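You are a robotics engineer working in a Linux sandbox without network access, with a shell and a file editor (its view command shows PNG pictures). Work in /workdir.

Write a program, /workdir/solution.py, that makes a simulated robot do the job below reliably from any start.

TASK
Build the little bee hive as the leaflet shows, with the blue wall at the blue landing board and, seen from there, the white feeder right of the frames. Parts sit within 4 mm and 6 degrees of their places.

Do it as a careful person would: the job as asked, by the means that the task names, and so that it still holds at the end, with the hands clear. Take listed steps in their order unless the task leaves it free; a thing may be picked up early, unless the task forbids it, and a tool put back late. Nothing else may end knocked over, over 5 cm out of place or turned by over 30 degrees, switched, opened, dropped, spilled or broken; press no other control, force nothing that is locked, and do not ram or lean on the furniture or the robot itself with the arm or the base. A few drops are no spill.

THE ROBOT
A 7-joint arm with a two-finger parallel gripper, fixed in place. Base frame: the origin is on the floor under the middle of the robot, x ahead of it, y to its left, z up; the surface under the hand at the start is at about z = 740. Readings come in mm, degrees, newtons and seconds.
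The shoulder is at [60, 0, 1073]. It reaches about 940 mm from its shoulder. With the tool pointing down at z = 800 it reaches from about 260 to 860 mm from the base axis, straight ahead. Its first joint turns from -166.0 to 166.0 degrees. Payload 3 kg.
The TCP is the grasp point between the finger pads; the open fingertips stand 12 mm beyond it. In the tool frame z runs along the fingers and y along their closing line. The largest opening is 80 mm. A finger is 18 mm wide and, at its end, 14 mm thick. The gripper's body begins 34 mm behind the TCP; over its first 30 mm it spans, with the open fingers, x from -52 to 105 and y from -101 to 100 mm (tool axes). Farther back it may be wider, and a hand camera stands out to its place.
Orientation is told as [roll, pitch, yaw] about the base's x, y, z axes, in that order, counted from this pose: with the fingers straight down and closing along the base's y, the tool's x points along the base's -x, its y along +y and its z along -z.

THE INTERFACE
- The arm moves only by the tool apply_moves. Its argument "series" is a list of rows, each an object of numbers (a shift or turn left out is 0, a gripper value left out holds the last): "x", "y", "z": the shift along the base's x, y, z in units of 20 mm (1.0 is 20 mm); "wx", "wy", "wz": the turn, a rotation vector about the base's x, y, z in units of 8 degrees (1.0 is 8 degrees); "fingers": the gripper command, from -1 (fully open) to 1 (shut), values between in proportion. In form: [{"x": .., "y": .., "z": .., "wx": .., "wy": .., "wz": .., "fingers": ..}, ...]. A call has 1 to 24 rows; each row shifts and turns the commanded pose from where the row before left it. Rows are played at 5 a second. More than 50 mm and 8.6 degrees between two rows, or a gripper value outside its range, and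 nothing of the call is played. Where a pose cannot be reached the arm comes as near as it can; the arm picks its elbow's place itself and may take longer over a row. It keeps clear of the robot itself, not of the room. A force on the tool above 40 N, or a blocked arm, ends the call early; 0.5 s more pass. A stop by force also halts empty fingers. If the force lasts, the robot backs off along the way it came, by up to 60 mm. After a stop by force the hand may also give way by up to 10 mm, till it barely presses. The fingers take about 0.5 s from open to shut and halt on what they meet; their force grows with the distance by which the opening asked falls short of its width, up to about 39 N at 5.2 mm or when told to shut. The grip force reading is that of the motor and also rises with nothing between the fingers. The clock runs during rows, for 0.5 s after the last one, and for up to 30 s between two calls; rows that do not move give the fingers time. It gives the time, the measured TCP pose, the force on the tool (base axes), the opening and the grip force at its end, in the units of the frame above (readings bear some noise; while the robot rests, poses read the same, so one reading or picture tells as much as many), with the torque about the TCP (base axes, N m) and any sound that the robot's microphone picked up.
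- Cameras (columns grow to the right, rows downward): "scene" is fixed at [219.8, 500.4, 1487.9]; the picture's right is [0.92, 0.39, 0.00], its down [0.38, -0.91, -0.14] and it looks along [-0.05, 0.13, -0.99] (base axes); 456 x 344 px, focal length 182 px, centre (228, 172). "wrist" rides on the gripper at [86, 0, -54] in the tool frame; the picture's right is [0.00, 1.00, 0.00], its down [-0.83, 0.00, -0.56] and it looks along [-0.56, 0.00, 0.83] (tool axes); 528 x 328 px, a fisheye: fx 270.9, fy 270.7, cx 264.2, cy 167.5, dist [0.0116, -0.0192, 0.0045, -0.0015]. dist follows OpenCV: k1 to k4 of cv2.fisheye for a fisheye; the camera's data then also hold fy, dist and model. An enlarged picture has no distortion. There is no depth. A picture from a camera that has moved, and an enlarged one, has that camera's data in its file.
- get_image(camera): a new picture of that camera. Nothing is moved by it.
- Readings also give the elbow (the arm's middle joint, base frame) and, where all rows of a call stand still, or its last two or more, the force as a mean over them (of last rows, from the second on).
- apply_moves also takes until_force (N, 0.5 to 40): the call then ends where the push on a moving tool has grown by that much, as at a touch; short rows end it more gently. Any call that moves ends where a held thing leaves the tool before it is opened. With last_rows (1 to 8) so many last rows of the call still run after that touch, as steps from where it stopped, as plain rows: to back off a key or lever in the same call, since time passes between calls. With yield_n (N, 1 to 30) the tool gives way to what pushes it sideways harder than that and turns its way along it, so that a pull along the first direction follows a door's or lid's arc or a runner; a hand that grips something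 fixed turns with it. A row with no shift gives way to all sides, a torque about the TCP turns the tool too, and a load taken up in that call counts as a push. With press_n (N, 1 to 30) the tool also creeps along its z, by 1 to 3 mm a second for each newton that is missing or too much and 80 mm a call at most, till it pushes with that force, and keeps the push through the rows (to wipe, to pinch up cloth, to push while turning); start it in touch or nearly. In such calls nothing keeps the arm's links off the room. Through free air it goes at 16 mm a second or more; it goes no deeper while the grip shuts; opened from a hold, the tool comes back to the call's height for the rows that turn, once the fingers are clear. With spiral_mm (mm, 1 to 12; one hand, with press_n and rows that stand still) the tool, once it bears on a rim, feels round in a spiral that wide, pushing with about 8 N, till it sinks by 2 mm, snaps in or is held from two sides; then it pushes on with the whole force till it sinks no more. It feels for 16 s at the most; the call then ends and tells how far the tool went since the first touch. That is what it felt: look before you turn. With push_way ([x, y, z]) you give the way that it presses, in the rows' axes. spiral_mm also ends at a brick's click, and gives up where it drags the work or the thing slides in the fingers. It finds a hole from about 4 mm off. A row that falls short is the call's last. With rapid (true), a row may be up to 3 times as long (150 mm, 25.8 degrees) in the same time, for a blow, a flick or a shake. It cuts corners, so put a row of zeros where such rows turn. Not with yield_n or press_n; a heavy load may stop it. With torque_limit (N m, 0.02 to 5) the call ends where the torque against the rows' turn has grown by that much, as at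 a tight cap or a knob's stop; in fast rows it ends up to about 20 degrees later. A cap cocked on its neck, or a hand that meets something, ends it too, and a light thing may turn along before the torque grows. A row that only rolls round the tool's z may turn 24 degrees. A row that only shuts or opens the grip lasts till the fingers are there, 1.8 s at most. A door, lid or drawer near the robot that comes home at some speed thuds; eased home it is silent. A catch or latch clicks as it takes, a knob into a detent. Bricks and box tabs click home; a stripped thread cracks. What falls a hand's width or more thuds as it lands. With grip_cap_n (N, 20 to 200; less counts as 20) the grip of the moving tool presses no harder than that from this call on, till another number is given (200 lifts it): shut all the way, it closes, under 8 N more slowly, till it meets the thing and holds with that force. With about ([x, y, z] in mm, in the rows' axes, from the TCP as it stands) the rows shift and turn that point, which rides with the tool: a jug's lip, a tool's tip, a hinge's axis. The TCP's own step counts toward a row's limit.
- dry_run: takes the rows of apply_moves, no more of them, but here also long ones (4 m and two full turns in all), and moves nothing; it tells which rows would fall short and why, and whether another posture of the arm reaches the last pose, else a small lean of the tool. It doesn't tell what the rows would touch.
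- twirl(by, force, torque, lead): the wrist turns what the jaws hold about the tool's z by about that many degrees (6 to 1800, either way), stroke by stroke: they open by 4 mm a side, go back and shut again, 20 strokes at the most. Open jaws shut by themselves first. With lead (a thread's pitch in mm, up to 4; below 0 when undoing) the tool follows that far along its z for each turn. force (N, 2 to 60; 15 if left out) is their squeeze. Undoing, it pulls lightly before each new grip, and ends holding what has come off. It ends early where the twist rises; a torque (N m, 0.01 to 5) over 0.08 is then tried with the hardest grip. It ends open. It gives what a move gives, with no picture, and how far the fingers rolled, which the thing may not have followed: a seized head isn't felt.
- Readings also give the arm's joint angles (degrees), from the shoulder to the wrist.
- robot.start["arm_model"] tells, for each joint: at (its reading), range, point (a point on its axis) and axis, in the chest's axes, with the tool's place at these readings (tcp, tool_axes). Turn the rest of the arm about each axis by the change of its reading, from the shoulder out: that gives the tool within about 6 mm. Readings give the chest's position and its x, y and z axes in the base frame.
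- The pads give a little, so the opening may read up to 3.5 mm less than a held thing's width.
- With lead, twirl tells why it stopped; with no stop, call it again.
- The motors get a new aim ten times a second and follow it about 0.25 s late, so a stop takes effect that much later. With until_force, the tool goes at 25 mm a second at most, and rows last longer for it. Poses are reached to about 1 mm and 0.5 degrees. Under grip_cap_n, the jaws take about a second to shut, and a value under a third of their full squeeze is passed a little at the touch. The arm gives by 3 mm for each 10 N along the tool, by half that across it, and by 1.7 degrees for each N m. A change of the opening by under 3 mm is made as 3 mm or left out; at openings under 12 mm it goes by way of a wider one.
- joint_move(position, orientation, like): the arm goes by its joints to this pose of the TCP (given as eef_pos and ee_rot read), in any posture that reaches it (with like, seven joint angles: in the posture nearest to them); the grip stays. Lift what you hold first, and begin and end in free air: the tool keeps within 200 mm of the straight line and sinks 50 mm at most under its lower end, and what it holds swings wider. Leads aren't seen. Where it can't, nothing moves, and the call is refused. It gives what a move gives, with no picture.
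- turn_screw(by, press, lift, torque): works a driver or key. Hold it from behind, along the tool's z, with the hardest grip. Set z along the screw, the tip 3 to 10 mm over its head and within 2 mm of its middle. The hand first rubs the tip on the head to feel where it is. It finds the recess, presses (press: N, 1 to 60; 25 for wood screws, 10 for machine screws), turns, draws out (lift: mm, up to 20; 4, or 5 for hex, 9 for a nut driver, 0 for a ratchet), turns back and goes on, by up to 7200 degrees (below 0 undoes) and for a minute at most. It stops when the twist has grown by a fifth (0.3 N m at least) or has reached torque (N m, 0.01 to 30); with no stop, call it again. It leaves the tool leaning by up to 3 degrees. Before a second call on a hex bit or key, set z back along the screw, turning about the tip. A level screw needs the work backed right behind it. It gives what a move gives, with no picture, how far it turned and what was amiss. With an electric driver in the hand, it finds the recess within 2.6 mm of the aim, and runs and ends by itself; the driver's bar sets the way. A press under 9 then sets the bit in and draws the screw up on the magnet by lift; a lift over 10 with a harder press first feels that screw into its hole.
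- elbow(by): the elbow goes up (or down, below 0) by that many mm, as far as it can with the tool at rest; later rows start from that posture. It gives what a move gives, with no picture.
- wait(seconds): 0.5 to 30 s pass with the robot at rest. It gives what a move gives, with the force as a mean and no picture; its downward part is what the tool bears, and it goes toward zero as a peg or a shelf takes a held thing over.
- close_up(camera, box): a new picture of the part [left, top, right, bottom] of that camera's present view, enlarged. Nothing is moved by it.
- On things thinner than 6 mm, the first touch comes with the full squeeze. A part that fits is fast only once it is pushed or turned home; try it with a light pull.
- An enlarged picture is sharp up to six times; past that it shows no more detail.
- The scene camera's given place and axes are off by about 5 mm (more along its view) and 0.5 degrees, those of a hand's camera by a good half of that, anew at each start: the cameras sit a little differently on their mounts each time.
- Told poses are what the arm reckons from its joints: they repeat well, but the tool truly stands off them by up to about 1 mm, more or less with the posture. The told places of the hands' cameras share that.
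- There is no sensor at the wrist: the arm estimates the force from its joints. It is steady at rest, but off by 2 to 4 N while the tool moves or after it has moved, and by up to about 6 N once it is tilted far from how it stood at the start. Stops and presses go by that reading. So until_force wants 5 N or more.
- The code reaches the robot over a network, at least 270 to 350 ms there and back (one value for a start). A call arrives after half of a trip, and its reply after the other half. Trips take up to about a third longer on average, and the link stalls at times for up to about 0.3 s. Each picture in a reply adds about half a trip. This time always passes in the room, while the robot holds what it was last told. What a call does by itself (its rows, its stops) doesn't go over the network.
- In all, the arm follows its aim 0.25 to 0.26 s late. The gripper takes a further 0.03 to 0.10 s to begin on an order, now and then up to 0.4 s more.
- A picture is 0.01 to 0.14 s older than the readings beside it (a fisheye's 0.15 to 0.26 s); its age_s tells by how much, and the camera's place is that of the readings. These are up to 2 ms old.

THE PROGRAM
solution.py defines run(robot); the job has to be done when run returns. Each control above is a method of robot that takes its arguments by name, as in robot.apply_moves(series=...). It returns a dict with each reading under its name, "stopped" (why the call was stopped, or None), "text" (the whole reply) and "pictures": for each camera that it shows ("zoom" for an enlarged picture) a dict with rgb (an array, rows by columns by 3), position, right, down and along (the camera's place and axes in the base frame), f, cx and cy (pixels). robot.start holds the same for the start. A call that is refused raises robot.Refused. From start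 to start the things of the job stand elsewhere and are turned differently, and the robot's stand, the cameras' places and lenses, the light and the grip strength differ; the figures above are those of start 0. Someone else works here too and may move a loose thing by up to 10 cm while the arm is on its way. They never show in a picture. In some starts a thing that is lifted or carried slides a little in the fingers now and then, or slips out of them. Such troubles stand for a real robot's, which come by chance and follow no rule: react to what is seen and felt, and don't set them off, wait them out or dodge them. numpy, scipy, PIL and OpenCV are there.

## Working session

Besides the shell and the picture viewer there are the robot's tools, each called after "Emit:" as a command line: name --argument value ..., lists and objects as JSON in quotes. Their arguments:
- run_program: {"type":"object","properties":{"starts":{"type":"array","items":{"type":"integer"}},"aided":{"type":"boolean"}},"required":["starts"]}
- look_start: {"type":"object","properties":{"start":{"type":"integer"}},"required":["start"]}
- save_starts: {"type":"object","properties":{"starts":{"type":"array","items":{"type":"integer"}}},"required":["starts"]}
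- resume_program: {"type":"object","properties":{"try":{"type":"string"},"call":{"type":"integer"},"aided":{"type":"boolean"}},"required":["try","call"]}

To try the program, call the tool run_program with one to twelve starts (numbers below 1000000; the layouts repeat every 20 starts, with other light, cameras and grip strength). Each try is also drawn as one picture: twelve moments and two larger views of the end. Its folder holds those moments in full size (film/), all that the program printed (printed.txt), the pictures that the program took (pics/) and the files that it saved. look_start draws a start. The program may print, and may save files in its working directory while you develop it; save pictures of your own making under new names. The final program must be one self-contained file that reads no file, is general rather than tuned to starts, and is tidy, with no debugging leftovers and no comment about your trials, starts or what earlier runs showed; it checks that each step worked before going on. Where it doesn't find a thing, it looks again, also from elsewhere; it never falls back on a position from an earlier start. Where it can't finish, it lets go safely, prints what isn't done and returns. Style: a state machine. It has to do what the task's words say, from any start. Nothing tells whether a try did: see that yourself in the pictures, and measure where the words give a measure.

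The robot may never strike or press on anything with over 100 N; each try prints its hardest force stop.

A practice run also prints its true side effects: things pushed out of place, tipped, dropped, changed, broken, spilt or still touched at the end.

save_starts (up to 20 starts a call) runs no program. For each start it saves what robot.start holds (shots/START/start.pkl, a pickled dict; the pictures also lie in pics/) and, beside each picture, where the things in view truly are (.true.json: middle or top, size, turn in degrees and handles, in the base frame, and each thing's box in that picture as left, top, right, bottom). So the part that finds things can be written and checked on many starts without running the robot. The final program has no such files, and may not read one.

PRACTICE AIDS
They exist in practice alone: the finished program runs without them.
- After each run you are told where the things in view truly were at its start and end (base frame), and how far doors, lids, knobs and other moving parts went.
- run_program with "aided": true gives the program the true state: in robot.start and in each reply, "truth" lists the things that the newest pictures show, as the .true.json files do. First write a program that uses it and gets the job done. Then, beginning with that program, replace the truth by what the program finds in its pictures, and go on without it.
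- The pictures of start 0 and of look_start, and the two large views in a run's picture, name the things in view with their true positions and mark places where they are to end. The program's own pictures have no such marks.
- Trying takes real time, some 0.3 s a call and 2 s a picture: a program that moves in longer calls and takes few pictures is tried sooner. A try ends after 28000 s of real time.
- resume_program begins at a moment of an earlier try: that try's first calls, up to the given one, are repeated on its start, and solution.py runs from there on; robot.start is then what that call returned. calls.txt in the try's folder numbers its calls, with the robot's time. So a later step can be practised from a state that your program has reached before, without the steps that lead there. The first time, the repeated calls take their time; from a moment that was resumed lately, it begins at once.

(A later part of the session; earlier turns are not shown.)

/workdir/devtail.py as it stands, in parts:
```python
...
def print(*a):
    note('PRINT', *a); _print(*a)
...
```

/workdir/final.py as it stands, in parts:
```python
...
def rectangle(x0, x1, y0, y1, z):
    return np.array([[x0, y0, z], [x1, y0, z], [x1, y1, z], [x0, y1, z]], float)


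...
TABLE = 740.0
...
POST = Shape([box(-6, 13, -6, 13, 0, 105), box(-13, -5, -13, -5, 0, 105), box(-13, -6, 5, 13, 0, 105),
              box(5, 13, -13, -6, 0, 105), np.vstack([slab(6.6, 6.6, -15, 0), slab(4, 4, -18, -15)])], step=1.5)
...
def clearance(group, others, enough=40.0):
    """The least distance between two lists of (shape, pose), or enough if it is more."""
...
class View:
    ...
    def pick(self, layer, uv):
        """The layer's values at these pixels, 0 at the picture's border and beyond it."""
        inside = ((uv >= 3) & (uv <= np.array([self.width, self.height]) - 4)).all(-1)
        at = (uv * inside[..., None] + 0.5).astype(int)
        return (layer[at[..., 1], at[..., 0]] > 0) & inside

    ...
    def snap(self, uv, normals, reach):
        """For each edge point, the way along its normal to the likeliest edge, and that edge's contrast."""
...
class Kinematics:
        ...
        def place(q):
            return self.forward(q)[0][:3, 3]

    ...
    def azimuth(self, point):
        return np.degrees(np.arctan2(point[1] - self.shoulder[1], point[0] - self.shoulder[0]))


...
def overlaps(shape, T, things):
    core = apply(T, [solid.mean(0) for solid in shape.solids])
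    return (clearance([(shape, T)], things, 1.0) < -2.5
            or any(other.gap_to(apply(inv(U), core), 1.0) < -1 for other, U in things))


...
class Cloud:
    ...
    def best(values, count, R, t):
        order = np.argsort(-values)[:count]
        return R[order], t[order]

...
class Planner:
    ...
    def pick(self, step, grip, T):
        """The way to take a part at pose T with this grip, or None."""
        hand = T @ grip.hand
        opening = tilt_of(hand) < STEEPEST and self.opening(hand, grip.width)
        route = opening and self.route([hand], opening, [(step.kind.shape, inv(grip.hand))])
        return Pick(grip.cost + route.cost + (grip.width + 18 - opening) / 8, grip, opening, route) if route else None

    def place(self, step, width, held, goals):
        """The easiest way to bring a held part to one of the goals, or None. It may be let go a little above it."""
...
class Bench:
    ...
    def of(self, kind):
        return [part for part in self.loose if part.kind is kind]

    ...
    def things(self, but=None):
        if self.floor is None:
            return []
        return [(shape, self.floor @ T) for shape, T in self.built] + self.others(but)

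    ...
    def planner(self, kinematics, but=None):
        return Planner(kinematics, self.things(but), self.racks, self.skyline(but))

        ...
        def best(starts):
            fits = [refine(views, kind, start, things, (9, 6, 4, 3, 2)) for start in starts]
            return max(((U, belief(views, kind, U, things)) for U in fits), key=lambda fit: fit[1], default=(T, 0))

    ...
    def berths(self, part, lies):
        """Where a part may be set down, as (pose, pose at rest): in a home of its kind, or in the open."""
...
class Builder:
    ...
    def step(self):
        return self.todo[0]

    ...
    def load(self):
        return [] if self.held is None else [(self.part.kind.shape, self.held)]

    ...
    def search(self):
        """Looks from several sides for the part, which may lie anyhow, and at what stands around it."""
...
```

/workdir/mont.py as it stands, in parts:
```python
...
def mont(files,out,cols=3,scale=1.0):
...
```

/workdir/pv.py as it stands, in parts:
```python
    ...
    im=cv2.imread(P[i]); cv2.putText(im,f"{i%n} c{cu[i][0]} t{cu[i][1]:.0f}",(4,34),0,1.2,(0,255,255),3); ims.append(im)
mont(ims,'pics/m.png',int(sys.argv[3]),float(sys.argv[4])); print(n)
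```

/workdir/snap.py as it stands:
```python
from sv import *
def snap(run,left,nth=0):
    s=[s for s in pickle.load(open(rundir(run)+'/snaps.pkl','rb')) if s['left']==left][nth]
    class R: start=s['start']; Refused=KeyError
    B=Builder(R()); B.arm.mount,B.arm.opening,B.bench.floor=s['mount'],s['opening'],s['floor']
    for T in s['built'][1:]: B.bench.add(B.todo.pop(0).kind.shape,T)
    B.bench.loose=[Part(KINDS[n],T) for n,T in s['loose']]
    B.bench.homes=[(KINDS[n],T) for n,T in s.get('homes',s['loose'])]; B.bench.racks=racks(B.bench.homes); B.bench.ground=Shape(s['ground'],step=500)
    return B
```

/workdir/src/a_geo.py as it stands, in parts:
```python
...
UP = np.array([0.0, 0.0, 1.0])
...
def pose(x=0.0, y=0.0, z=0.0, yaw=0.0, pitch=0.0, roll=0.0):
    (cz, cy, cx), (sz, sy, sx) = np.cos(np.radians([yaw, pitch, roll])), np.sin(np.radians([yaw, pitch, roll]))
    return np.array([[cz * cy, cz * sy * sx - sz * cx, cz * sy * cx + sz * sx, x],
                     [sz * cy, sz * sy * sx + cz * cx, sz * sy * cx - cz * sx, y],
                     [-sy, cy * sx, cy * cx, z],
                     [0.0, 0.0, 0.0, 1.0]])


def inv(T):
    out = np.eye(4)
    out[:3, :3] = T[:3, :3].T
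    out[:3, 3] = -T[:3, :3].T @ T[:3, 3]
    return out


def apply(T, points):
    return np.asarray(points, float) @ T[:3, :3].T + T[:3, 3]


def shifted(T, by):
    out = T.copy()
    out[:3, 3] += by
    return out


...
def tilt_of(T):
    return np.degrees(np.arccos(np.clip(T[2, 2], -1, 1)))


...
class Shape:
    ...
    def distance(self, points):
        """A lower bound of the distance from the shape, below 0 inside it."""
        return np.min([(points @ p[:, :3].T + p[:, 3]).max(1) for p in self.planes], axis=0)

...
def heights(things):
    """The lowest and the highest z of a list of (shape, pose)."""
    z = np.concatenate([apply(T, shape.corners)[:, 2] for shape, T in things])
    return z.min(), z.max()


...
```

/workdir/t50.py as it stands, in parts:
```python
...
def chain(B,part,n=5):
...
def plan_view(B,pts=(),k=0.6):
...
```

```bash
cd /workdir && nproc && cat t50.py t56.py t57.py tools.py && ls *.py | tr '\n' ' '
```

```text
2
from snap import *
import time
def show(B):
    for part in B.bench.of(B.step.kind):
        t=time.time(); p=B.direct_plan(part); t1=time.time()
        q=None if p else B.indirect_plan(part)
        r=p or q
        print(part.kind.name, part.T[:3,3].round(), round(tilt_of(part.T)), 'direct' if p else '', f'{t1-t:.1f}s {time.time()-t1:.1f}s', None if not r else (r.purpose, round(r.pick.cost,1), round(r.place.cost,1), r.pick.grip.width, round(tilt_of(part.T@r.pick.grip.hand)), r.place.goal[:3,3].round(), round(tilt_of(r.place.goal))))
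if __name__=='__main__':
    show(snap('020_start49',9,-1))
    show(snap('020_start58',5,-1))
def chain(B,part,n=5):
    out=[]
    for _ in range(n):
        t=time.time(); r=B.direct_plan(part) or B.indirect_plan(part)
        if not r: out.append(f'NONE {time.time()-t:.0f}s'); break
        out.append(f"{r.purpose}[w{r.pick.grip.width:.0f} t{tilt_of(part.T@r.pick.grip.hand):.0f}>{tilt_of(r.place.goal@r.pick.grip.hand):.0f} {r.place.goal[:2,3].round()} lie{tilt_of(r.place.goal):.0f} {time.time()-t:.0f}s]")
        if r.purpose==BUILD: break
        part.T=r.place.goal
        if r.purpose==SET_DOWN:
            a=tilt_of(part.T); b={25:0,20:0,125:90,115:90}.get(round(a),a); U=part.T@pose(roll=b-a); part.T=shifted(U,(TABLE-heights([(part.kind.shape,U)])[0])*UP) if a!=b else part.T
    return ' '.join(out)
def plan_view(B,pts=(),k=0.6):
    im=np.full((int(1000*k),int(1900*k),3),255,np.uint8)
    f=lambda p:np.int32(np.c_[(950-p[:,1])*k,(900-p[:,0])*k])
    cv2.polylines(im,[cv2.convexHull(f(B.bench.ground.corners))],True,(0,200,0))
    for s,T in B.bench.things()+B.bench.racks:
        for so in s.solids: cv2.polylines(im,[cv2.convexHull(f(apply(T,so)))],True,(0,0,0))
    for p in pts: cv2.circle(im,tuple(map(int,f(np.array([p]))[0])),3,(0,0,255),-1)
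    cv2.circle(im,tuple(map(int,f(np.array([[60,0,0]]))[0])),10,(255,0,0),-1)
    return im
def lying(B,part,roll,pitch,rng):
    P=B.bench.planner(B.kinematics,part)
    for k in range(300):
        T=pose(*(part.T[:2,3]+rng.normal(0,20+k/3,2)),0,rng.uniform(0,360),pitch,roll); T=shifted(T,(TABLE-heights([(part.kind.shape,T)])[0])*UP)
        if clearance([(part.kind.shape,T)],P.things[1:],3)>1 and B.bench.ground.distance(T[None,:3,3])[0]<20 and not overlaps(part.kind.shape,T,P.things[1:]): return T
from t50 import *
import sys,re
runs=[r.split('/')[-1] for r in sorted(glob.glob('runs/031_*'))+sorted(glob.glob('runs/025_start6[1-8]'))]
half=int(sys.argv[1]); left=int(sys.argv[2]); lies=eval(sys.argv[3])
for run in runs[half::2]:
  for roll in lies:
    try: B=snap(run,left,0)
    except IndexError: continue
    rng=np.random.default_rng(int(run.split('start')[1])+int(roll)); part=B.bench.of(B.step.kind)[0]
    T0=part.T; part.T=shifted(T0,rng.uniform(0,1)*((B.seats[0]-T0)[:3,3]*[1,1,0])+np.r_[rng.normal(0,40,2),0]); T=lying(B,part,roll,0,rng)
    if T is None: continue
    part.T=T; c=clearance([(part.kind.shape,T)],B.bench.planner(B.kinematics,part).things[1:],60)
    r=chain(B,part,7); print(run[-3:],roll,T[:2,3].round(),f'c{c:.0f}',re.sub(r'\[(w\d+)[^\]]*\][^\]]*\]',r':\1',r),flush=True)
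from sv import *
P=sorted(glob.glob('runs/034_start201/pics/*zoom.png'))
def V(i,mount=np.eye(4),sag=0.0):
    j=json.load(open(P[i][:-3]+'json')); j['rgb']=cv2.imread(P[i])[:,:,::-1].copy(); v=View(j,mount,sag)
    v.clear[max(0,int(v.c[1]+0.55*v.f)):]=0
    return v
floor=pose(415,-302,TABLE,-88)
mount,sag,fl=calibrate([V(i) for i in range(1,8)],floor); print(mount[:3,3].round(2),round(sag,2),fl[:2,3].round(1),round(yaw_of(fl),2))
B=Bench(); B.floor=fl
for s in STEPS[:9]: B.add(s.kind.shape,s.seats[0])
seats=[s.seats[0] for s in STEPS[9:13]]
def measure(idx,n):
    views=[V(i,mount,sag) for i in idx]
    B.loose=[Part(FRAME_KIND,B.floor@s) for s in seats[:n]]
    B.floor,r=B.sight_hive(views); out=[]
    for s,p in zip(seats,B.loose):
        best=max(((belief(views,FRAME_KIND,T,B.things(p)),T) for T in (refine(views,FRAME_KIND,B.floor@s@pose(x=d),B.things(p),(6,4,3,2),lift=1.0) for d in (0,-5,5))),key=lambda f:f[0])
        out.append(f"{(inv(B.floor@s)@best[1])[:3,3].round(1)} {best[0]:.2f}")
    print(idx,B.floor[:2,3].round(1),f'{r:.2f}',*out)
if __name__=='__main__':
    for idx,n in (([80],1),([85],2),([90],3),([93],3),([94],3),([95],4),([96,97,98,99],4),([100],4),([102,103,104,105],4),([108,109,110,111],4),([114,115,116,117],4),([204,205,206,207],4)): measure(idx,n)
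import pickle,glob,json,sys
for f in sorted(glob.glob('/workdir/src/[a-i]_*.py')): exec(compile(open(f).read(),f,'exec'))
from mont import mont
def draw(view,items,things=(),k=1,col=(0,255,255),im=None):
    if im is None: im=cv2.resize(np.ascontiguousarray(view.rgb[:,:,::-1]),None,fx=k,fy=k,interpolation=cv2.INTER_CUBIC)
    for shape,T in items:
        i,uv,n=view.edges(shape,T,things,most=3000)
        for p in (uv+0.5)*k-0.5: cv2.circle(im,(int(p[0]*16),int(p[1]*16)),10,col,-1,cv2.LINE_AA,4)
    return im
def ortho(view,T,x0,x1,y0,y1,res):
    X,Y=np.meshgrid(np.arange(x0,x1,res),np.arange(y1,y0,-res))
    uv=view.project(apply(T,np.dstack([X,Y,0*X])))
    return cv2.remap(np.ascontiguousarray(view.rgb[:,:,::-1]),uv.astype(np.float32),None,cv2.INTER_CUBIC)
def grid(im,x0,x1,y0,y1,res,st=10):
    for x in np.arange(np.ceil(x0/st)*st,x1,st):
        u=int(round((x-x0)/res)); cv2.line(im,(u,0),(u,6),(0,255,255)); cv2.putText(im,str(int(x)),(u-8,18),0,0.35,(0,255,255))
        for y in np.arange(np.ceil(y0/st)*st,y1,st): cv2.circle(im,(u,int(round((y1-y)/res))),1,(255,255,0),-1)
    for y in np.arange(np.ceil(y0/st)*st,y1,st):
        v=int(round((y1-y)/res)); cv2.line(im,(0,v),(6,v),(0,255,255)); cv2.putText(im,str(int(y)),(8,v+4),0,0.35,(0,255,255))
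    return im
def mount(x):
    M=np.eye(4); M[:3,:3]=Rotation.from_rotvec(x[3:6],degrees=True).as_matrix(); M[:3,3]=x[:3]; return M
np.set_printoptions(suppress=True,precision=2,linewidth=200)
def og(v,T,x0,x1,y0,y1,res,st=10,label=''):
    im=grid(ortho(v,T,x0,x1,y0,y1,res),x0,x1,y0,y1,res,st); cv2.putText(im,label,(40,im.shape[0]-8),0,0.5,(255,255,255)); return im
def tri(obs):
    A=np.zeros((3,3));b=np.zeros(3)
    for v,uv in obs:
        d=unit(v.T[:3,:3]@np.r_[(np.array(uv)-v.c)/v.f,1]); Pm=np.eye(3)-np.outer(d,d); A+=Pm; b+=Pm@v.eye
    return np.linalg.solve(A,b)
cv.py data.py dev.py devtail.py dv.py e1.py e2.py e3.py e4.py e5.py e6.py e7.py ed.py feat.py fin.py final.py final_036.py keep.py kin.py mkset.py mont.py old_d_arm.py pv.py rs.py show.py snap.py solution.py survey.py survey2.py sv.py t1.py t10.py t11.py t12.py t13.py t14.py t15.py t16.py t17.py t18.py t2.py t20.py t21.py t22.py t23.py t24.py t25.py t26.py t27.py t28.py t29.py t3.py t30.py t31.py t32.py t33.py t34.py t35.py t36.py t37.py t38.py t39.py t4.py t40.py t41.py t42.py t43.py t44.py t5.py t50.py t51.py t52.py t53.py t54.py t55.py t56.py t57.py t58.py t59.py t6.py t60.py t61.py t62.py t7.py t8.py t9.py tools.py x_drop.py 
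```

```bash
cd /workdir && cat src/d_arm.py src/e_move.py
```

```text
# ---------------------------------------------------------------- the arm's joints

def spin(axis, angles):
    """Rotation matrices about one axis."""
    return Rotation.from_rotvec(np.multiply.outer(angles, axis), degrees=True).as_matrix()


def turned(R, v):
    return np.einsum("...ij,...j->...i", R, v)


def swing(axis, a, b):
    """The angles about the axis that turn the vectors a towards the vectors b."""
    return np.degrees(np.arctan2(np.cross(a, b) @ axis, np.sum(a * b, axis=-1) - (a @ axis) * (b @ axis)))


def double_swing(outer, inner, a, b, side):
    """The angles about two square axes that turn a into b, and where that can be done."""
    rest = np.sum(b * b, axis=-1) - (b @ outer) ** 2 - (a @ inner) ** 2
    between = (np.multiply.outer(b @ outer, outer) + np.multiply.outer(a @ inner, inner)
               + np.multiply.outer(side * np.sqrt(np.maximum(rest, 0)), np.cross(outer, inner)))
    return swing(outer, between, b), swing(inner, a, between), rest >= 0


class Kinematics:
    """The arm's seven joints in closed form, from the model that the robot gives at the start."""

    def __init__(self, start):
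        model, chest = start["arm_model"], np.array(start["chest position"], float)
        self.zero = np.array(model["at"], float)
        self.low, self.high = np.array(model["range"], float).T
        self.points = np.array(model["point"]) + chest
        self.axes = unit(np.array(model["axis"], float))
        self.hand = np.eye(4)
        self.hand[:3, :3] = Rotation.from_matrix(np.array(model["tool_axes"]).T * [-1, 1, -1]).as_matrix()
        self.hand[:3, 3] = model["tcp"] + chest
        self.shoulder, self.elbow, self.wrist = self.points[[0, 3, 4]]

    def forward(self, q):
        """The hand's pose, and a point on each joint's axis."""
        T, points = np.eye(4), []
        for point, axis, angle in zip(self.points, self.axes, q - self.zero):
            points.append(apply(T, point))
            T[:3, :3] = T[:3, :3] @ spin(axis, angle)
            T[:3, 3] = points[-1] - T[:3, :3] @ point
        return T @ self.hand, np.array(points)

    def solutions(self, hand):
        """Rows of joint angles that give this pose of the hand, for all angles of the last joint."""
        a = self.axes
        last, wrist_side, shoulder_side = (g.ravel() for g in np.meshgrid(
            np.arange(self.low[6], self.high[6], 2.0) - self.zero[6], (-1, 1), (-1, 1)))
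        G = hand @ inv(self.hand)
        R = G[:3, :3] @ spin(a[6], -last)
        reach = self.shoulder - apply(G, self.points[6]) - turned(R, self.wrist - self.points[6])
        upper, fore = self.shoulder - self.elbow, self.wrist - self.elbow
        cos = (upper @ upper + fore @ fore - np.sum(reach ** 2, axis=1)) / 2 / np.sqrt((upper @ upper) * (fore @ fore))
        opening = swing(a[3], fore, upper)
        bend = opening - np.sign(opening) * np.degrees(np.arccos(np.clip(cos, -1, 1)))
        t6, t5, wrist_ok = double_swing(a[5], a[4], turned(spin(a[3], -bend), upper) - fore,
                                        turned(R.transpose(0, 2, 1), reach), wrist_side)
        R = R @ spin(a[5], t6) @ spin(a[4], t5) @ spin(a[3], -bend)
        t1, t2, shoulder_ok = double_swing(a[0], a[1], np.tile(a[2], (len(R), 1)), R @ a[2], shoulder_side)
        t3 = swing(a[2], a[3], turned(spin(a[1], -t2) @ spin(a[0], -t1) @ R, a[3]))
        middle = (self.low + self.high) / 2
        q = wrap(np.c_[t1, t2, t3, bend, -t5, -t6, last] + self.zero - middle) + middle
        return q[(np.abs(cos) < 1) & wrist_ok & shoulder_ok & np.all((q > self.low + 2) & (q < self.high - 2), axis=1)]

    def cost(self, q):
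        """Small for an upright elbow, a plain wrist and joints far from the ends of their ranges."""
        zone = np.array([25, 25, 25, 14, 25, 25, 20])
        low = self.low + [0, 0, 0, 24, 0, 0, 0]    # the elbow is straight before its range ends
        strain = np.maximum(1 - np.minimum(self.high - q, q - low) / zone, 0)
        return 4 * np.sum(strain ** 2, axis=-1) + (q[..., 2] / 70) ** 2 + (q[..., 4] / 110) ** 2

    def follow(self, path):
        """The easiest way through a list of hand poses: its cost and the joint angles at each pose."""
        costs, chains = None, None
        for T in path:
            q = self.solutions(T)
            if len(q) == 0:
                return np.inf, None
            if chains is None:
                costs, chains = self.cost(q), q[:, None]
                continue
            jump = np.abs(q[:, None] - chains[None, :, -1]).max(2)
            total = np.maximum(costs, self.cost(q)[:, None]) + (jump / 60) ** 4
            costs, chains = total.min(1), np.concatenate([chains[total.argmin(1)], q[:, None]], axis=1)
        return costs.min(), chains[costs.argmin()]

    def legs(self, start, end, corners, splits=3):
        """Postures that lead from start to end so that the hand, with these corners, neither sinks nor swings wide."""
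        def place(q):
            return self.forward(q)[0][:3, 3]

        def lows(q):
            T = self.forward(q)[0]
            return np.array([T[2, 3], apply(T, corners)[:, 2].min()])

        way, level = np.linspace(start, end, 9), np.minimum(lows(start), lows(end))
        places = np.array([place(q) for q in way])
        radii = np.linalg.norm(places[:, :2], axis=1)
        swerve = np.linalg.norm(places - np.linspace(places[0], places[-1], 9), axis=1).max()
        if not splits or (swerve < 180 and radii.min() > min(radii[0], radii[-1], 340) - 40
                          and all((level - lows(q)).max() < 35 for q in way)):
            return [end]
        middle = way[4]
        aim = unit(unit(places[0, :2]) + unit(places[-1, :2])) * np.clip((radii[0] + radii[-1]) / 2, 400, 600)
        for _ in range(10):
            here = place(middle)
            lever = np.array([place(middle + step) - here for step in np.eye(7)]).T
            lack = np.r_[aim - here[:2], (level - lows(middle)).max() + 10]
            step = lever.T @ np.linalg.solve(lever @ lever.T + np.eye(3), lack)
            middle = np.clip(middle + step * min(1, 15 / (np.abs(step).max() + 1e-9)), self.low + 5, self.high - 5)
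        return self.legs(start, middle, corners, splits - 1) + self.legs(middle, end, corners, splits - 1)

    def azimuth(self, point):
        return np.degrees(np.arctan2(point[1] - self.shoulder[1], point[0] - self.shoulder[0]))


# ---------------------------------------------------------------- moving and looking

class Trouble(Exception):
    """A step did not work."""


class Arm:
    """The robot's controls, in terms of poses of the hand."""

    def __init__(self, robot):
        self.robot = robot
        self.reading = robot.start
        self.kinematics = Kinematics(robot.start)
        self.lens = robot.start["pictures"]["wrist"]
        self.mount, self.sag = np.eye(4), 0.0
        self.camera = inv(self.hand) @ View(self.lens).told
        self.opening = self.gap

    @property
    def hand(self):
        return shifted(pose(*self.reading["eef_pos"], *self.reading["ee_rot"][::-1]), -self.sag * UP)

    @property
    def joints(self):
        return np.array(self.reading["joint angles"], float)

    @property
    def gap(self):
        return float(self.reading["finger_gap"])

    @staticmethod
    def rows(start, end, stride, twist):
        shift, turn = end[:3, 3] - start[:3, 3], turn_between(start, end)
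        count = max(1, int(np.ceil(max(np.linalg.norm(shift) / stride, np.linalg.norm(turn) / twist))))
        row = np.r_[shift / 20, turn / 8] / count
        return [dict(zip(("x", "y", "z", "wx", "wy", "wz"), map(float, row)))] * count

    def play(self, rows, **options):
        """Plays the rows and tells whether they were stopped."""
        for first in range(0, len(rows), 24):
            self.reading = self.robot.apply_moves(series=rows[first:first + 24], **options)
            if self.reading["stopped"]:
                return True
        return False

    def glide(self, target, stride=35.0, **options):
        """Goes straight to the target, by stride mm a row, and tells whether something stopped it."""
        return self.play(self.rows(self.hand, target, stride, 7.0), **options)

    def follow(self, path, stride=35.0):
        """Goes through free air along a list of poses."""
        rows = [row for a, b in zip([self.hand] + path, path) for row in self.rows(a, b, stride, 7.0)]
        if self.play(rows + [{"x": 0.0}]):
            raise Trouble(f"the arm was stopped: {self.reading['stopped']}")
        if self.off(path[-1])[0] > 12:
            raise Trouble("the arm fell short")

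    def off(self, target):
        return np.linalg.norm(target[:3, 3] - self.hand[:3, 3]), np.linalg.norm(turn_between(self.hand, target))

    def settle(self, target):
        """Takes out what the arm stands off a target in free air."""
        for _ in range(3):
            shift, turn = self.off(target)
            if shift < 0.35 and turn < 0.2:
                break
            self.play(self.rows(self.hand, target, 20.0, 5.0) + [{"x": 0.0}])

    def can_follow(self, path):
        rows = [row for a, b in zip([self.hand] + path, path) for row in self.rows(a, b, 60.0, 60.0)]
        return "fall short" not in self.robot.dry_run(series=rows[:24])["text"]

    def jump(self, target, like):
        """Goes by the joints to the target, and tells whether the robot did so."""
        angles = Rotation.from_matrix(target[:3, :3]).as_euler("xyz", degrees=True)
        try:
            self.reading = self.robot.joint_move(position=(target[:3, 3] + self.sag * UP).tolist(),
                                                 orientation=angles.tolist(), like=like.tolist())
        except self.robot.Refused as refusal:
            note("refused", str(refusal), self.hand[:3, 3], self.joints, target[:3, 3], angles, like)
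            return False
        if self.reading["stopped"]:
            raise Trouble(f"the arm was stopped: {self.reading['stopped']}")
        return self.off(target)[0] < 10

    def cross(self, target, like, load):
        """Goes through free air to a far target, by the joints or else straight, and tells whether it got there."""
        corners = np.vstack([apply(T, shape.corners) for shape, T in outfit(np.eye(4), self.gap, load)])
        for q in self.kinematics.legs(self.joints, like, corners)[:-1]:
            note("leg", q)
            self.jump(self.kinematics.forward(q)[0], q)
        if not (self.jump(target, like) or self.jump(target, self.joints)) and self.can_follow([target]):
            self.follow([target])
        return self.off(target)[0] < 12

    def open_to(self, opening):
        self.opening = float(np.clip(opening, 0, 80))
        self.play([{"fingers": 1 - self.opening / 40}])

    def viewpoint(self, point, distance, yaw, pitch):
        """The pose of the hand from which its camera looks straight at the point."""
        T = pose(yaw=yaw, pitch=pitch)
        return shifted(T, point - apply(T @ self.camera, distance * UP))

    def shoot(self, points=None):
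        """A picture of the hand's camera: a wide one, or one that just takes in the points."""
        middle, size = np.array([self.lens["cx"], self.lens["cy"]]), np.array(self.lens["rgb"].shape[1::-1])
        low, high = middle - self.lens["f"] * np.array([[0.72, 0.44], [-0.72, -0.44]])
        if points is not None:
            p = apply(inv(self.hand @ self.camera), points)
            angle = np.arctan2(np.linalg.norm(p[:, :2], axis=1, keepdims=True), p[:, 2:])
            uv = middle + unit(p[:, :2]) * angle * self.lens["f"]
            low = np.clip(uv.min(0) - 15, 0, size - 90)
            high = np.clip(uv.max(0) + 15, low + 90, size)
        picture = self.robot.close_up(camera="wrist", box=[*map(int, low), *map(int, high)])["pictures"]["zoom"]
        view = View(picture, self.mount, self.sag)
        view.ride(view.T @ inv(self.camera @ self.mount), self.gap)
        return view
```

```bash
cd /workdir && cat > t70.py <<'EOF'
import glob,re,numpy as np
rows=[]
for f in sorted(glob.glob('runs/0[1-3]*/notes.txt')):
    L=open(f).read().splitlines()
    kind=None
    for i,l in enumerate(L):
        m=re.search(r' plan (.*?) (build|set down|slide|drag|nudge)',l)
        if m: kind=m.group(1)
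        if 'dropped from' in l:
            a=re.findall(r'\[([^\]]*)\]',l); p=np.array(eval(a[0])); o=np.array(eval(a[1])) if len(a)>1 else p*np.nan
            s=next((x for x in L[i:] if ' seek ' in x and float(x.split()[2])>0.5),None)
            nxt=[re.search(r' plan (.*?) (build|set down|slide|drag|nudge)',x) or ('no way' in x and 'NOWAY') for x in L[i:]]
            nxt=[(x if isinstance(x,str) else x.group(2)) for x in nxt if x][:3]
            if s:
                q=np.array(eval(re.findall(r'\[([^\]]*)\]',s)[0]))
                rows.append((kind,f.split('/')[1],f'rise {p[2]-o[2]:.0f} out {np.linalg.norm((p-o)[:2]):.0f} landed d={np.linalg.norm((q-p)[:2]):.0f} z={q[2]-740:.0f} tilt={float(s.split()[-1]):.0f}',nxt))
for r in sorted(rows): print(*r)
EOF
python t70.py; grep -c "left the tool\|slipped" runs/03[46]*/printed.txt | tr '\n' ' '
```

```text
blue wall 025_start64 rise 116 out 1 landed d=2 z=6 tilt=4 ['build', 'slide', 'build']
crown board 022_start70 rise 147 out 8 landed d=6 z=0 tilt=0 ['build', 'build', 'build']
crown board 031_start114 rise 128 out 0 landed d=0 z=0 tilt=0 ['build', 'slide', 'build']
crown board 031_start114 rise 90 out 1 landed d=0 z=0 tilt=0 ['build', 'build', 'slide']
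end wall 020_start59 rise 25 out 0 landed d=1 z=7 tilt=6 ['build', 'build', 'build']
entrance block 020_start49 rise 109 out 2 landed d=77 z=23 tilt=180 ['NOWAY', 'NOWAY', 'NOWAY']
entrance block 020_start59 rise 20 out 0 landed d=2 z=-0 tilt=1 ['slide', 'build', 'NOWAY']
entrance block 031_start116 rise 115 out 2 landed d=104 z=15 tilt=128 ['set down', 'set down', 'set down']
entrance block 031_start116 rise 174 out 42 landed d=80 z=12 tilt=90 []
entrance block 031_start116 rise 189 out 1 landed d=50 z=12 tilt=90 ['set down']
feeder 025_start63 rise 105 out 1 landed d=5 z=102 tilt=0 ['build', 'build', 'build']
feeder 025_start63 rise 35 out 269 landed d=1 z=129 tilt=0 ['build', 'build', 'build']
feeder 031_start111 rise 175 out 180 landed d=1 z=215 tilt=1 ['build', 'build', 'build']
feeder 038_start212 rise 100 out 0 landed d=4 z=101 tilt=0 ['build', 'build', 'build']
frame 019_start45 rise 20 out 0 landed d=1 z=101 tilt=1 ['build', 'build', 'build']
frame 020_start56 rise 85 out 1 landed d=3 z=101 tilt=1 ['build', 'build', 'build']
frame 020_start58 rise 20 out 1 landed d=15 z=101 tilt=0 ['NOWAY', 'NOWAY', 'NOWAY']
frame 022_start70 rise 20 out 1 landed d=1 z=102 tilt=1 ['build', 'build', 'build']
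frame 025_start61 rise 20 out 0 landed d=1 z=101 tilt=1 ['build', 'build', 'build']
notched wall 019_start45 rise 93 out 0 landed d=2 z=7 tilt=7 ['build', 'build', 'build']
post 014_start25 rise 182 out 177 landed d=7 z=42 tilt=19 ['build', 'build', 'build']
post 018_start41 rise 186 out 83 landed d=4 z=18 tilt=0 ['build', 'build', 'build']
post 019_start48 rise 94 out 1 landed d=1 z=23 tilt=0 ['build', 'build', 'build']
post 031_start115 rise 104 out 0 landed d=0 z=24 tilt=0 ['build', 'build', 'build']
post 038_start212 rise 105 out 1 landed d=1 z=23 tilt=0 ['build', 'build', 'build']
post 038_start212 rise 99 out 1 landed d=1 z=23 tilt=0 ['build', 'build', 'build']
roof 033_start116 rise 90 out 1 landed d=2 z=0 tilt=0 ['build']
runs/034_start200/printed.txt:2 runs/034_start201/printed.txt:0 runs/034_start202/printed.txt:0 runs/034_start203/printed.txt:0 runs/034_start204/printed.txt:0 runs/034_start205/printed.txt:0 runs/034_start206/printed.txt:0 runs/034_start207/printed.txt:1 runs/034_start208/printed.txt:2 runs/034_start209/printed.txt:1 runs/034_start210/printed.txt:1 runs/034_start211/printed.txt:2 runs/036_start212/printed.txt:1 runs/036_start213/printed.txt:1 runs/036_start214/printed.txt:0 runs/036_start215/printed.txt:3 runs/036_start216/printed.txt:0 runs/036_start217/printed.txt:0 runs/036_start218/printed.txt:0 runs/036_start219/printed.txt:0 runs/036_start221/printed.txt:0 runs/036_start222/printed.txt:0 runs/036_start223/printed.txt:0 runs/036_start224/printed.txt:0 
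```

```bash
cd /workdir && sed -n 120,163p src/a_geo.py && cat > t71.py <<'EOF'
from t50 import *
import sys,re
def settle_post(B,part,rng,centre,sigma):
    P=B.bench.planner(B.kinematics,part); sh=part.kind.shape
    for _ in range(100):
        xy=centre[:2]+rng.normal(0,sigma,2); yaw=rng.uniform(0,360); face=90*rng.integers(4); best=None
        if B.bench.ground.distance(np.r_[xy,TABLE][None])[0]>60: continue
        for p in range(-21,22,3):
            T=pose(yaw=yaw,roll=90+p)@pose(yaw=face); T=shifted(T,np.r_[xy,TABLE]-[*apply(T,sh.centre)[:2],heights([(sh,T)])[0]])
            for dz in range(0,30,2):
                U=shifted(T,dz*UP)
                if clearance([(sh,U)],P.things[1:],1.0)>0 and not overlaps(sh,U,P.things[1:]):
                    h=apply(U,sh.centre)[2]
                    if best is None or h<best[0]: best=h,U,p
                    break
        if best and abs(best[2])<21: return best[1]
if __name__=='__main__':
  runs=[r.split('/')[-1] for r in sorted(glob.glob('runs/031_*'))+sorted(glob.glob('runs/025_start6[1-8]'))]
  out=[]
  for run in runs[int(sys.argv[1])::2]:
    for left in (17,16,15,14):
      for k in range(2):
        try: B=snap(run,left,0)
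        except IndexError: continue
        rng=np.random.default_rng(int(run.split('start')[1])*100+left+50*k); parts=B.bench.of(B.step.kind); j=rng.integers(len(parts)); part=parts[j]
        T=settle_post(B,part,rng,part.T[:3,3],50)
        if T is None: continue
        part.T=T; c=clearance([(part.kind.shape,T)],B.bench.planner(B.kinematics,part).things[1:],60)
        r=chain(B,part,6); out.append((run,left,j,T,r)); print(run[-3:],left,apply(inv(B.bench.floor),apply(T,POST.centre)).round(),f't{tilt_of(T):.0f} c{c:.0f}',re.sub(r'\[(w\d+)[^\]]*\][^\]]*\]',r':\1',r),flush=True)
        pickle.dump(out,open(f'mc_post{sys.argv[1]}.pkl','wb'))
EOF
(OMP_NUM_THREADS=1 python t71.py 0 > mc0.txt 2>&1 &) ; (OMP_NUM_THREADS=1 python t71.py 1 > mc1.txt 2>&1 &) ; sleep 420; cat mc0.txt mc1.txt | wc -l; cat mc0.txt mc1.txt | grep -c NONE; cat mc0.txt mc1.txt | head -70
```

```text
    def distance(self, points):
        """A lower bound of the distance from the shape, below 0 inside it."""
        return np.min([(points @ p[:, :3].T + p[:, 3]).max(1) for p in self.planes], axis=0)

    def outermost(self, points):
        """Which of the points lie on the shape's convex hull, or nearly."""
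        planes = ConvexHull(self.corners).equations
        return (points @ planes[:, :3].T + planes[:, 3]).max(1) > -3.5

    def gap_to(self, points, enough):
        near = np.all((points > self.corners.min(0) - enough) & (points < self.corners.max(0) + enough), axis=1)
        return self.distance(points[near]).min() if near.any() else enough

    def hides(self, eye, points):
        """Which points cannot be seen from the eye, all in the shape's own frame."""
        rays = points - eye
        limit = 1 - 0.3 / np.linalg.norm(rays, axis=1)
        hidden = np.zeros(len(points), bool)
        for p in self.planes:
            slope = rays @ p[:, :3].T
            slope[np.abs(slope) < 1e-9] = 1e-9
            at = -(p[:, :3] @ eye + p[:, 3] + 0.03) / slope
            enter = np.where(slope < 0, at, 0).max(1)
            leave = np.where(slope > 0, at, np.inf).min(1)
            hidden |= (enter < leave) & (enter < limit)
        return hidden


def merged(things):
    """One shape out of a list of (shape, pose)."""
    return Shape([apply(T, s) for shape, T in things for s in shape.solids],
                 [apply(T, m) for shape, T in things for m in shape.marks])


def heights(things):
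    """The lowest and the highest z of a list of (shape, pose)."""
    z = np.concatenate([apply(T, shape.corners)[:, 2] for shape, T in things])
    return z.min(), z.max()


def between(A, B, share):
    T = shifted(A, share * (B[:3, 3] - A[:3, 3]))
    T[:3, :3] = Rotation.from_rotvec(share * turn_between(A, B), degrees=True).as_matrix() @ A[:3, :3]
    return T
160
58
100 17 [14. 19. 39.] t90 c2 set down:w26 build:w26
100 17 [58.  1. 39.] t90 c2 set down:w26 build:w26
100 16 [182. -70.  37.] t96 c0 drag:w0 set down:w26 set down:w26 build:w26
100 16 [107. -75.  39.] t90 c2 set down:w26 build:w26
100 15 [212. -25.  13.] t90 c3 drag:w0 set down:w26 set down:w26 build:w26
100 15 [ 199. -120.   30.] t105 c0 NONE 3s
100 14 [ 252. -120.   13.] t90 c32 NONE 1s
100 14 [252. -64.  13.] t90 c17 drag:w0 NONE 5s
110 17 [-20. 128.  13.] t90 c11 NONE 1s
110 17 [-107.  169.   39.] t90 c2 NONE 3s
110 16 [-66. 211.  37.] t87 c0 set down:w26 build:w26
110 16 [-48. 189.  39.] t90 c2 set down:w26 build:w26
110 15 [ 77. 253.  28.] t105 c1 drag:w0 drag:w0 set down:w26 build:w26
110 15 [ 16. 257.  13.] t90 c18 set down:w26 build:w26
110 14 [ 79. 201.  39.] t90 c2 build:w26
110 14 [122. 212.  50.] t78 c0 set down:w26 NONE 4s
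112 17 [-57. 165.  37.] t87 c0 NONE 1s
112 17 [-14. 212.  13.] t90 c3 NONE 1s
112 16 [ 79. 152.  39.] t90 c2 drag:w0 drag:w0 set down:w26 set down:w26 build:w26
112 16 [ 46. 135.  39.] t90 c2 drag:w0 drag:w0 set down:w26 set down:w26 build:w26
112 15 [ 43. 222.  13.] t90 c39 NONE 2s
112 15 [ 99. 179.  13.] t90 c8 NONE 1s
112 14 [78. 30. 37.] t90 c0 drag:w0 set down:w26 drag:w0 build:w26
112 14 [ 30. 143.  39.] t90 c2 set down:w26 drag:w0 drag:w0 set down:w26 drag:w0 drag:w0
114 17 [ 65. 134.  39.] t90 c2 set down:w26 build:w26
114 17 [139. 228.  13.] t90 c23 NONE 3s
114 16 [149. 123.  42.] t93 c0 set down:w26 build:w26
114 16 [ 21. 108.  39.] t90 c2 drag:w0 set down:w26 build:w26
114 15 [150. 188.  13.] t90 c10 NONE 1s
114 15 [ 15. 201.  33.] t108 c1 set down:w26 build:w26
114 14 [121. 231.  22.] t99 c1 drag:w0 drag:w0 drag:w0 drag:w0 drag:w0 NONE 4s
114 14 [132. 239.  13.] t90 c50 NONE 3s
116 17 [130. 160.  13.] t90 c0 NONE 1s
116 17 [118. 146.  13.] t90 c2 NONE 1s
116 16 [-82. 217.  13.] t90 c4 set down:w26 build:w26
116 16 [ 73. 107.  37.] t90 c0 set down:w26 set down:w26 build:w26
116 15 [ 44. 127.  39.] t90 c2 NONE 2s
116 15 [ 38. 161.  39.] t90 c0 NONE 5s
116 14 [-15. 138.  39.] t90 c2 set down:w26 NONE 6s
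116 14 [-29. 151.  39.] t90 c2 set down:w26 NONE 4s
118 17 [12. 80. 39.] t90 c2 drag:w0 set down:w26 set down:w26 build:w26
118 17 [163. 142.  13.] t90 c7 NONE 1s
118 16 [157. 140.  26.] t72 c1 drag:w0 set down:w26 build:w26
118 16 [  6. 151.  39.] t90 c2 set down:w26 set down:w26 build:w26
118 15 [127. 141.  38.] t93 c1 NONE 2s
118 15 [159. 114.  26.] t72 c1 NONE 1s
118 14 [101. 181.  37.] t87 c0 NONE 1s
118 14 [ 74. 160.  39.] t90 c2 drag:w0 drag:w0 drag:w0 drag:w0 drag:w0 drag:w0
t61 17 [ 33. 120.  39.] t90 c1 set down:w26 build:w26
t61 17 [ 33. 245.  13.] t90 c27 NONE 1s
t61 16 [ 53. 215.  13.] t90 c4 drag:w0 set down:w26 set down:w26 build:w26
t61 16 [-17. 121.  39.] t90 c2 drag:w0 set down:w26 build:w26
t61 15 [-72. 152.  39.] t90 c2 drag:w0 set down:w26 build:w26
t61 15 [-90. 180.  38.] t93 c0 drag:w0 set down:w26 set down:w26 build:w26
t61 14 [ 67. 267.  13.] t90 c26 NONE 4s
t61 14 [-64. 206.  39.] t90 c2 drag:w0 set down:w26 drag:w0 set down:w26 build:w26
t63 17 [168. 242.  13.] t90 c7 set down:w26 build:w26
t63 17 [178. 155.  13.] t90 c11 NONE 1s
t63 16 [-73. 189.  13.] t90 c2 NONE 2s
t63 16 [-20. 187.  33.] t108 c0 set down:w26 build:w26
t63 15 [  0. 128.  39.] t90 c2 drag:w0 set down:w26 build:w26
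t63 15 [ 34. 211.  26.] t72 c1 set down:w26 build:w26
t63 14 [-41. 186.  37.] t96 c0 set down:w26 drag:w0 drag:w0 set down:w26 drag:w0 drag:w0
t63 14 [-15. 112.  39.] t90 c2 set down:w26 drag:w0 drag:w0 set down:w26 drag:w0 drag:w0
t65 17 [-26. 105.  37.] t96 c0 set down:w26 build:w26
t65 17 [ -6. 247.  13.] t90 c20 drag:w0 set down:w26 set down:w26 build:w26
t65 16 [-64. 253.  13.] t90 c9 NONE 2s
t65 16 [ 11. 210.  39.] t90 c0 set down:w26 build:w26
t65 15 [-19. 144.  37.] t87 c1 NONE 2s
t65 15 [ 92. 245.  26.] t72 c2 set down:w26 build:w26
```

```bash
cd /workdir && cat > t72.py <<'EOF'
from t50 import *
import re
def cases(pat='mc_post[01].pkl'): return [c for f in sorted(glob.glob(pat)) for c in pickle.load(open(f,'rb'))]
def setup(c):
    run,left,j,T,r=c; B=snap(run,left,0); part=B.bench.of(B.step.kind)[j]; part.T=T; return B,part
def tile(B,part,label,k=0.62,n=250):
    im=np.full((n,n,3),255,np.uint8); c=apply(part.T,part.kind.shape.centre); az=B.kinematics.azimuth(c); F=inv(pose(c[0],c[1],0,az-90))
    f=lambda p:np.int32(np.c_[n/2+apply(F,p)[:,0]*k,n/2-apply(F,p)[:,1]*k])
    cv2.polylines(im,[cv2.convexHull(f(B.bench.ground.corners))],True,(0,200,0))
    for s,T in B.bench.things(part)+B.bench.racks:
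        for so in s.solids: cv2.polylines(im,[cv2.convexHull(f(apply(T,so)))],True,(0,0,0))
    for so in part.kind.shape.solids: cv2.fillConvexPoly(im,cv2.convexHull(f(apply(part.T,so))),(0,0,255))
    cv2.putText(im,f"{label} r{np.linalg.norm((c-B.kinematics.shoulder)[:2]):.0f} z{c[2]-TABLE:.0f}",(3,14),0,0.5,(255,0,0),1); cv2.rectangle(im,(0,0),(n-1,n-1),(128,128,128))
    return im
if __name__=='__main__':
    C=cases(); bad=[i for i,c in enumerate(C) if 'build' not in c[4]]; print(len(C),len(bad))
    mont([tile(*setup(C[i]),i) for i in bad[:48]],'pics/m.png',8,0.8)
EOF
python t72.py
```

```text
160 68
```

View /workdir/pics/m.png

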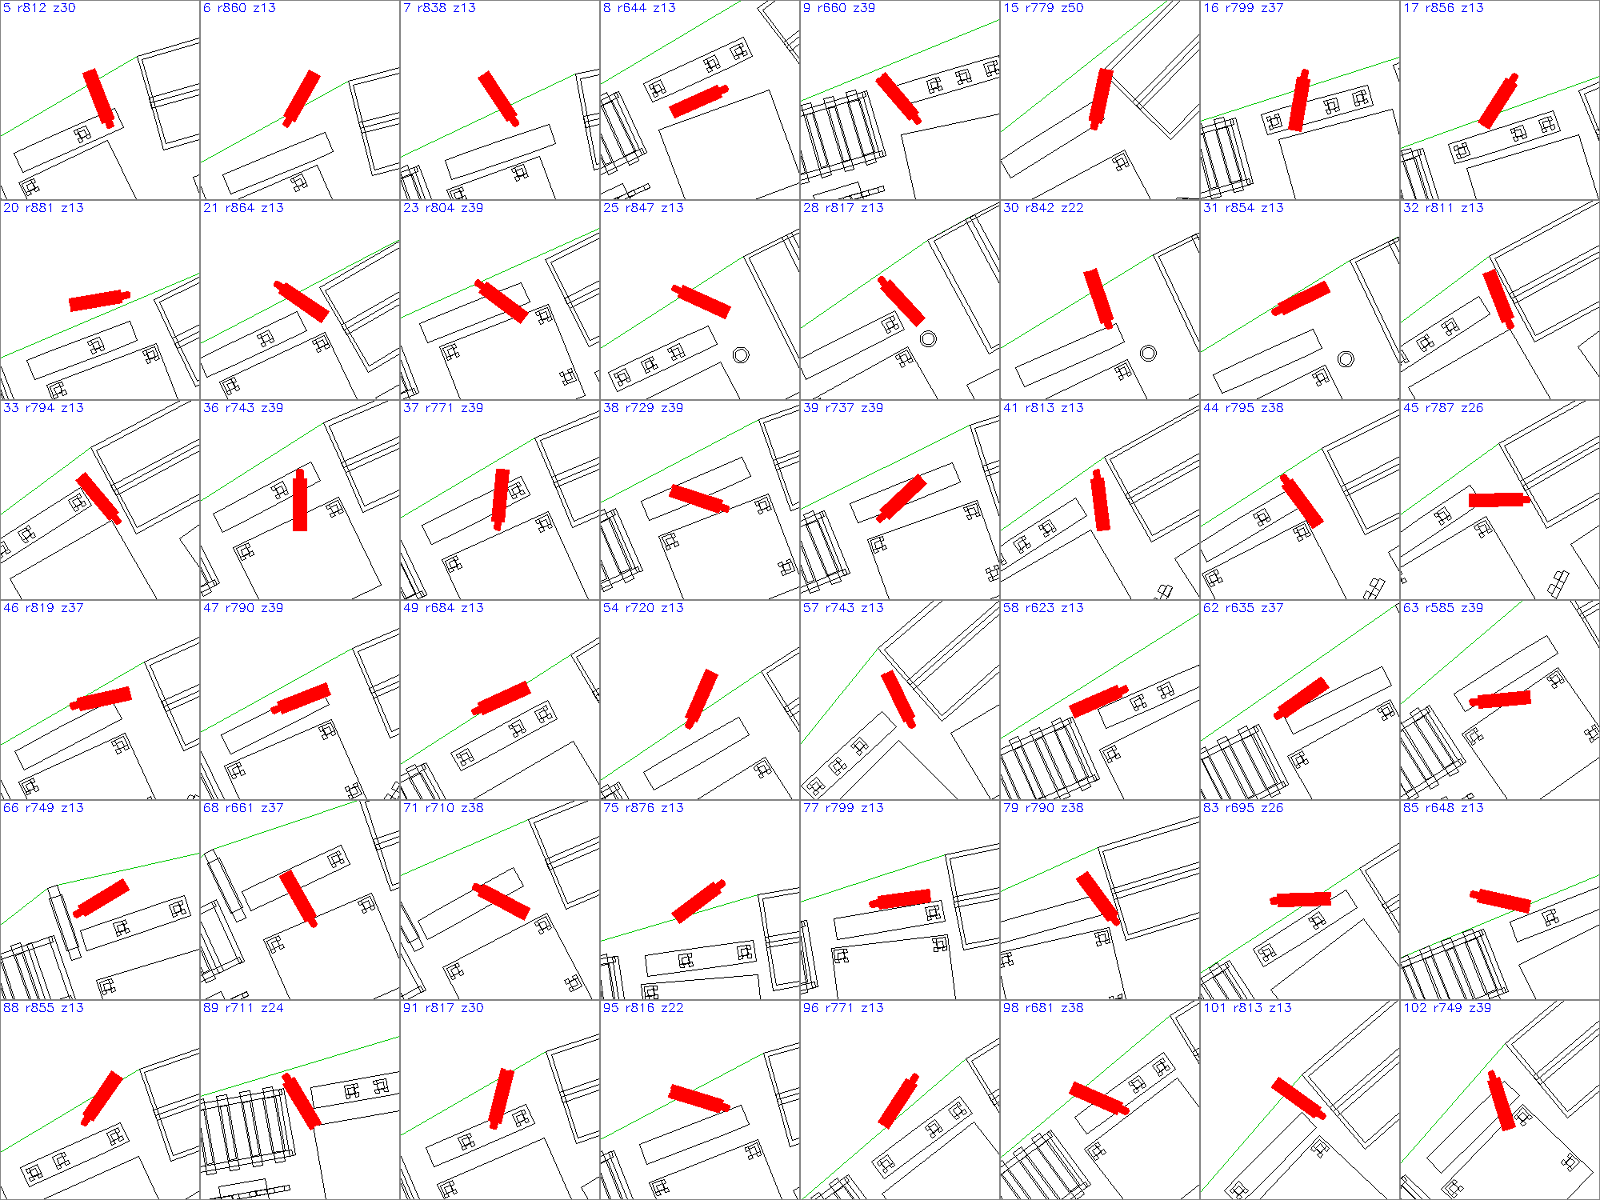

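```bash
cd /workdir && cat > t73.py <<'EOF'
from t72 import *
from multiprocessing import Pool
C=cases()
def one(i):
    B,part=setup(C[i]); r=chain(B,part,7)
    return i,re.sub(r'\[(w\d+)[^\]]*\][^\]]*\]',r':\1',r),r
if __name__=='__main__':
    idx=[i for i,c in enumerate(C) if 'build' not in c[4]] if len(sys.argv)<2 else eval(sys.argv[1])
    t=time.time(); R=Pool(2).map(one,idx,1); pickle.dump(R,open('mc_last.pkl','wb'))
    bad=[r for r in R if 'build' not in r[1]]
    print(len(R),'bad',len(bad),f'{time.time()-t:.0f}s')
    for i,s,r in (bad if len(R)>12 else R): print(i,s if len(R)>12 else r)
    if bad: mont([tile(*setup(C[r[0]]),r[0]) for r in bad[:48]],'pics/m.png',8,0.8)
EOF
OMP_NUM_THREADS=1 python t73.py "[15,38,39,54,63,96,49,6,7,95]"
```

```text
10 bad 10 45s
15 set down[w26 t12>0 [295. 472.] lie90 2s] NONE 5s
38 set down[w26 t0>0 [316. 546.] lie90 1s] NONE 4s
39 set down[w26 t0>0 [316. 546.] lie90 2s] NONE 3s
54 NONE 3s
63 set down[w26 t0>0 [ 459. -288.] lie90 2s] drag[w0 t26>26 [ 459. -208.] lie90 4s] drag[w0 t26>26 [ 438. -229.] lie90 4s] set down[w26 t0>0 [ 459. -288.] lie90 2s] drag[w0 t26>26 [ 459. -208.] lie90 6s] drag[w0 t26>26 [ 438. -229.] lie90 4s] set down[w26 t0>0 [ 459. -288.] lie90 2s]
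96 NONE 1s
49 NONE 1s
6 NONE 2s
7 drag[w0 t26>26 [295. 738.] lie90 3s] NONE 7s
95 drag[w0 t26>26 [800. 297.] lie99 2s] drag[w0 t26>26 [796. 326.] lie99 3s] drag[w0 t26>26 [781. 325.] lie99 1s] drag[w0 t8>8 [770. 334.] lie99 3s] drag[w0 t8>8 [785. 336.] lie99 4s] drag[w0 t8>8 [770. 334.] lie99 2s] drag[w0 t8>8 [785. 336.] lie99 2s]
```

```bash
cd /workdir && cat > t74.py <<'EOF'
from t72 import *
C=cases(); ims=[]
for i in (15,38,63,54):
    B,part=setup(C[i]); step=B.step; P=B.bench.planner(B.kinematics,part)
    bs=B.bench.berths(part,step.lies); pl=sorted({tuple(apply(g,POST.centre).round()) for g,_ in bs if tilt_of(g)>5})
    print(i,pl)
    for p in pl:
        s=''
        for g,rest in bs:
            if tuple(apply(g,POST.centre).round())==p and abs(g[2,1])>0.9 and g[2,1]>0:
                n=[gr for gr in step.grips if P.pick(step,gr,g)]
                h=any(P.place(step,26,inv(gr.hand),[b]) for gr in n for b,_ in bs if tilt_of(b)<5)
                s+=f" {len(n)}{'h' if h else ''}"
        print('  ',p,s)
    im=plan_view(B,pl+[tuple(apply(part.T,POST.centre))],0.5); ims.append(im)
mont(ims,'pics/m.png',2,0.8)
EOF
OMP_NUM_THREADS=1 python t74.py
```

```text
15 [(np.float64(339.0), np.float64(472.0), np.float64(777.0))]
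   (np.float64(339.0), np.float64(472.0), np.float64(777.0))  0 0 0 0 0 0 0 2h
38 [(np.float64(359.0), np.float64(546.0), np.float64(777.0))]
   (np.float64(359.0), np.float64(546.0), np.float64(777.0))  0 0 0 0 0 0 0 3h
63 [(np.float64(459.0), np.float64(-331.0), np.float64(777.0))]
   (np.float64(459.0), np.float64(-331.0), np.float64(777.0))  0 0 0 0 0 1h 0 0
54 [(np.float64(428.0), np.float64(-303.0), np.float64(777.0))]
   (np.float64(428.0), np.float64(-303.0), np.float64(777.0))  0 0 0 0 0 2h 0 0
```

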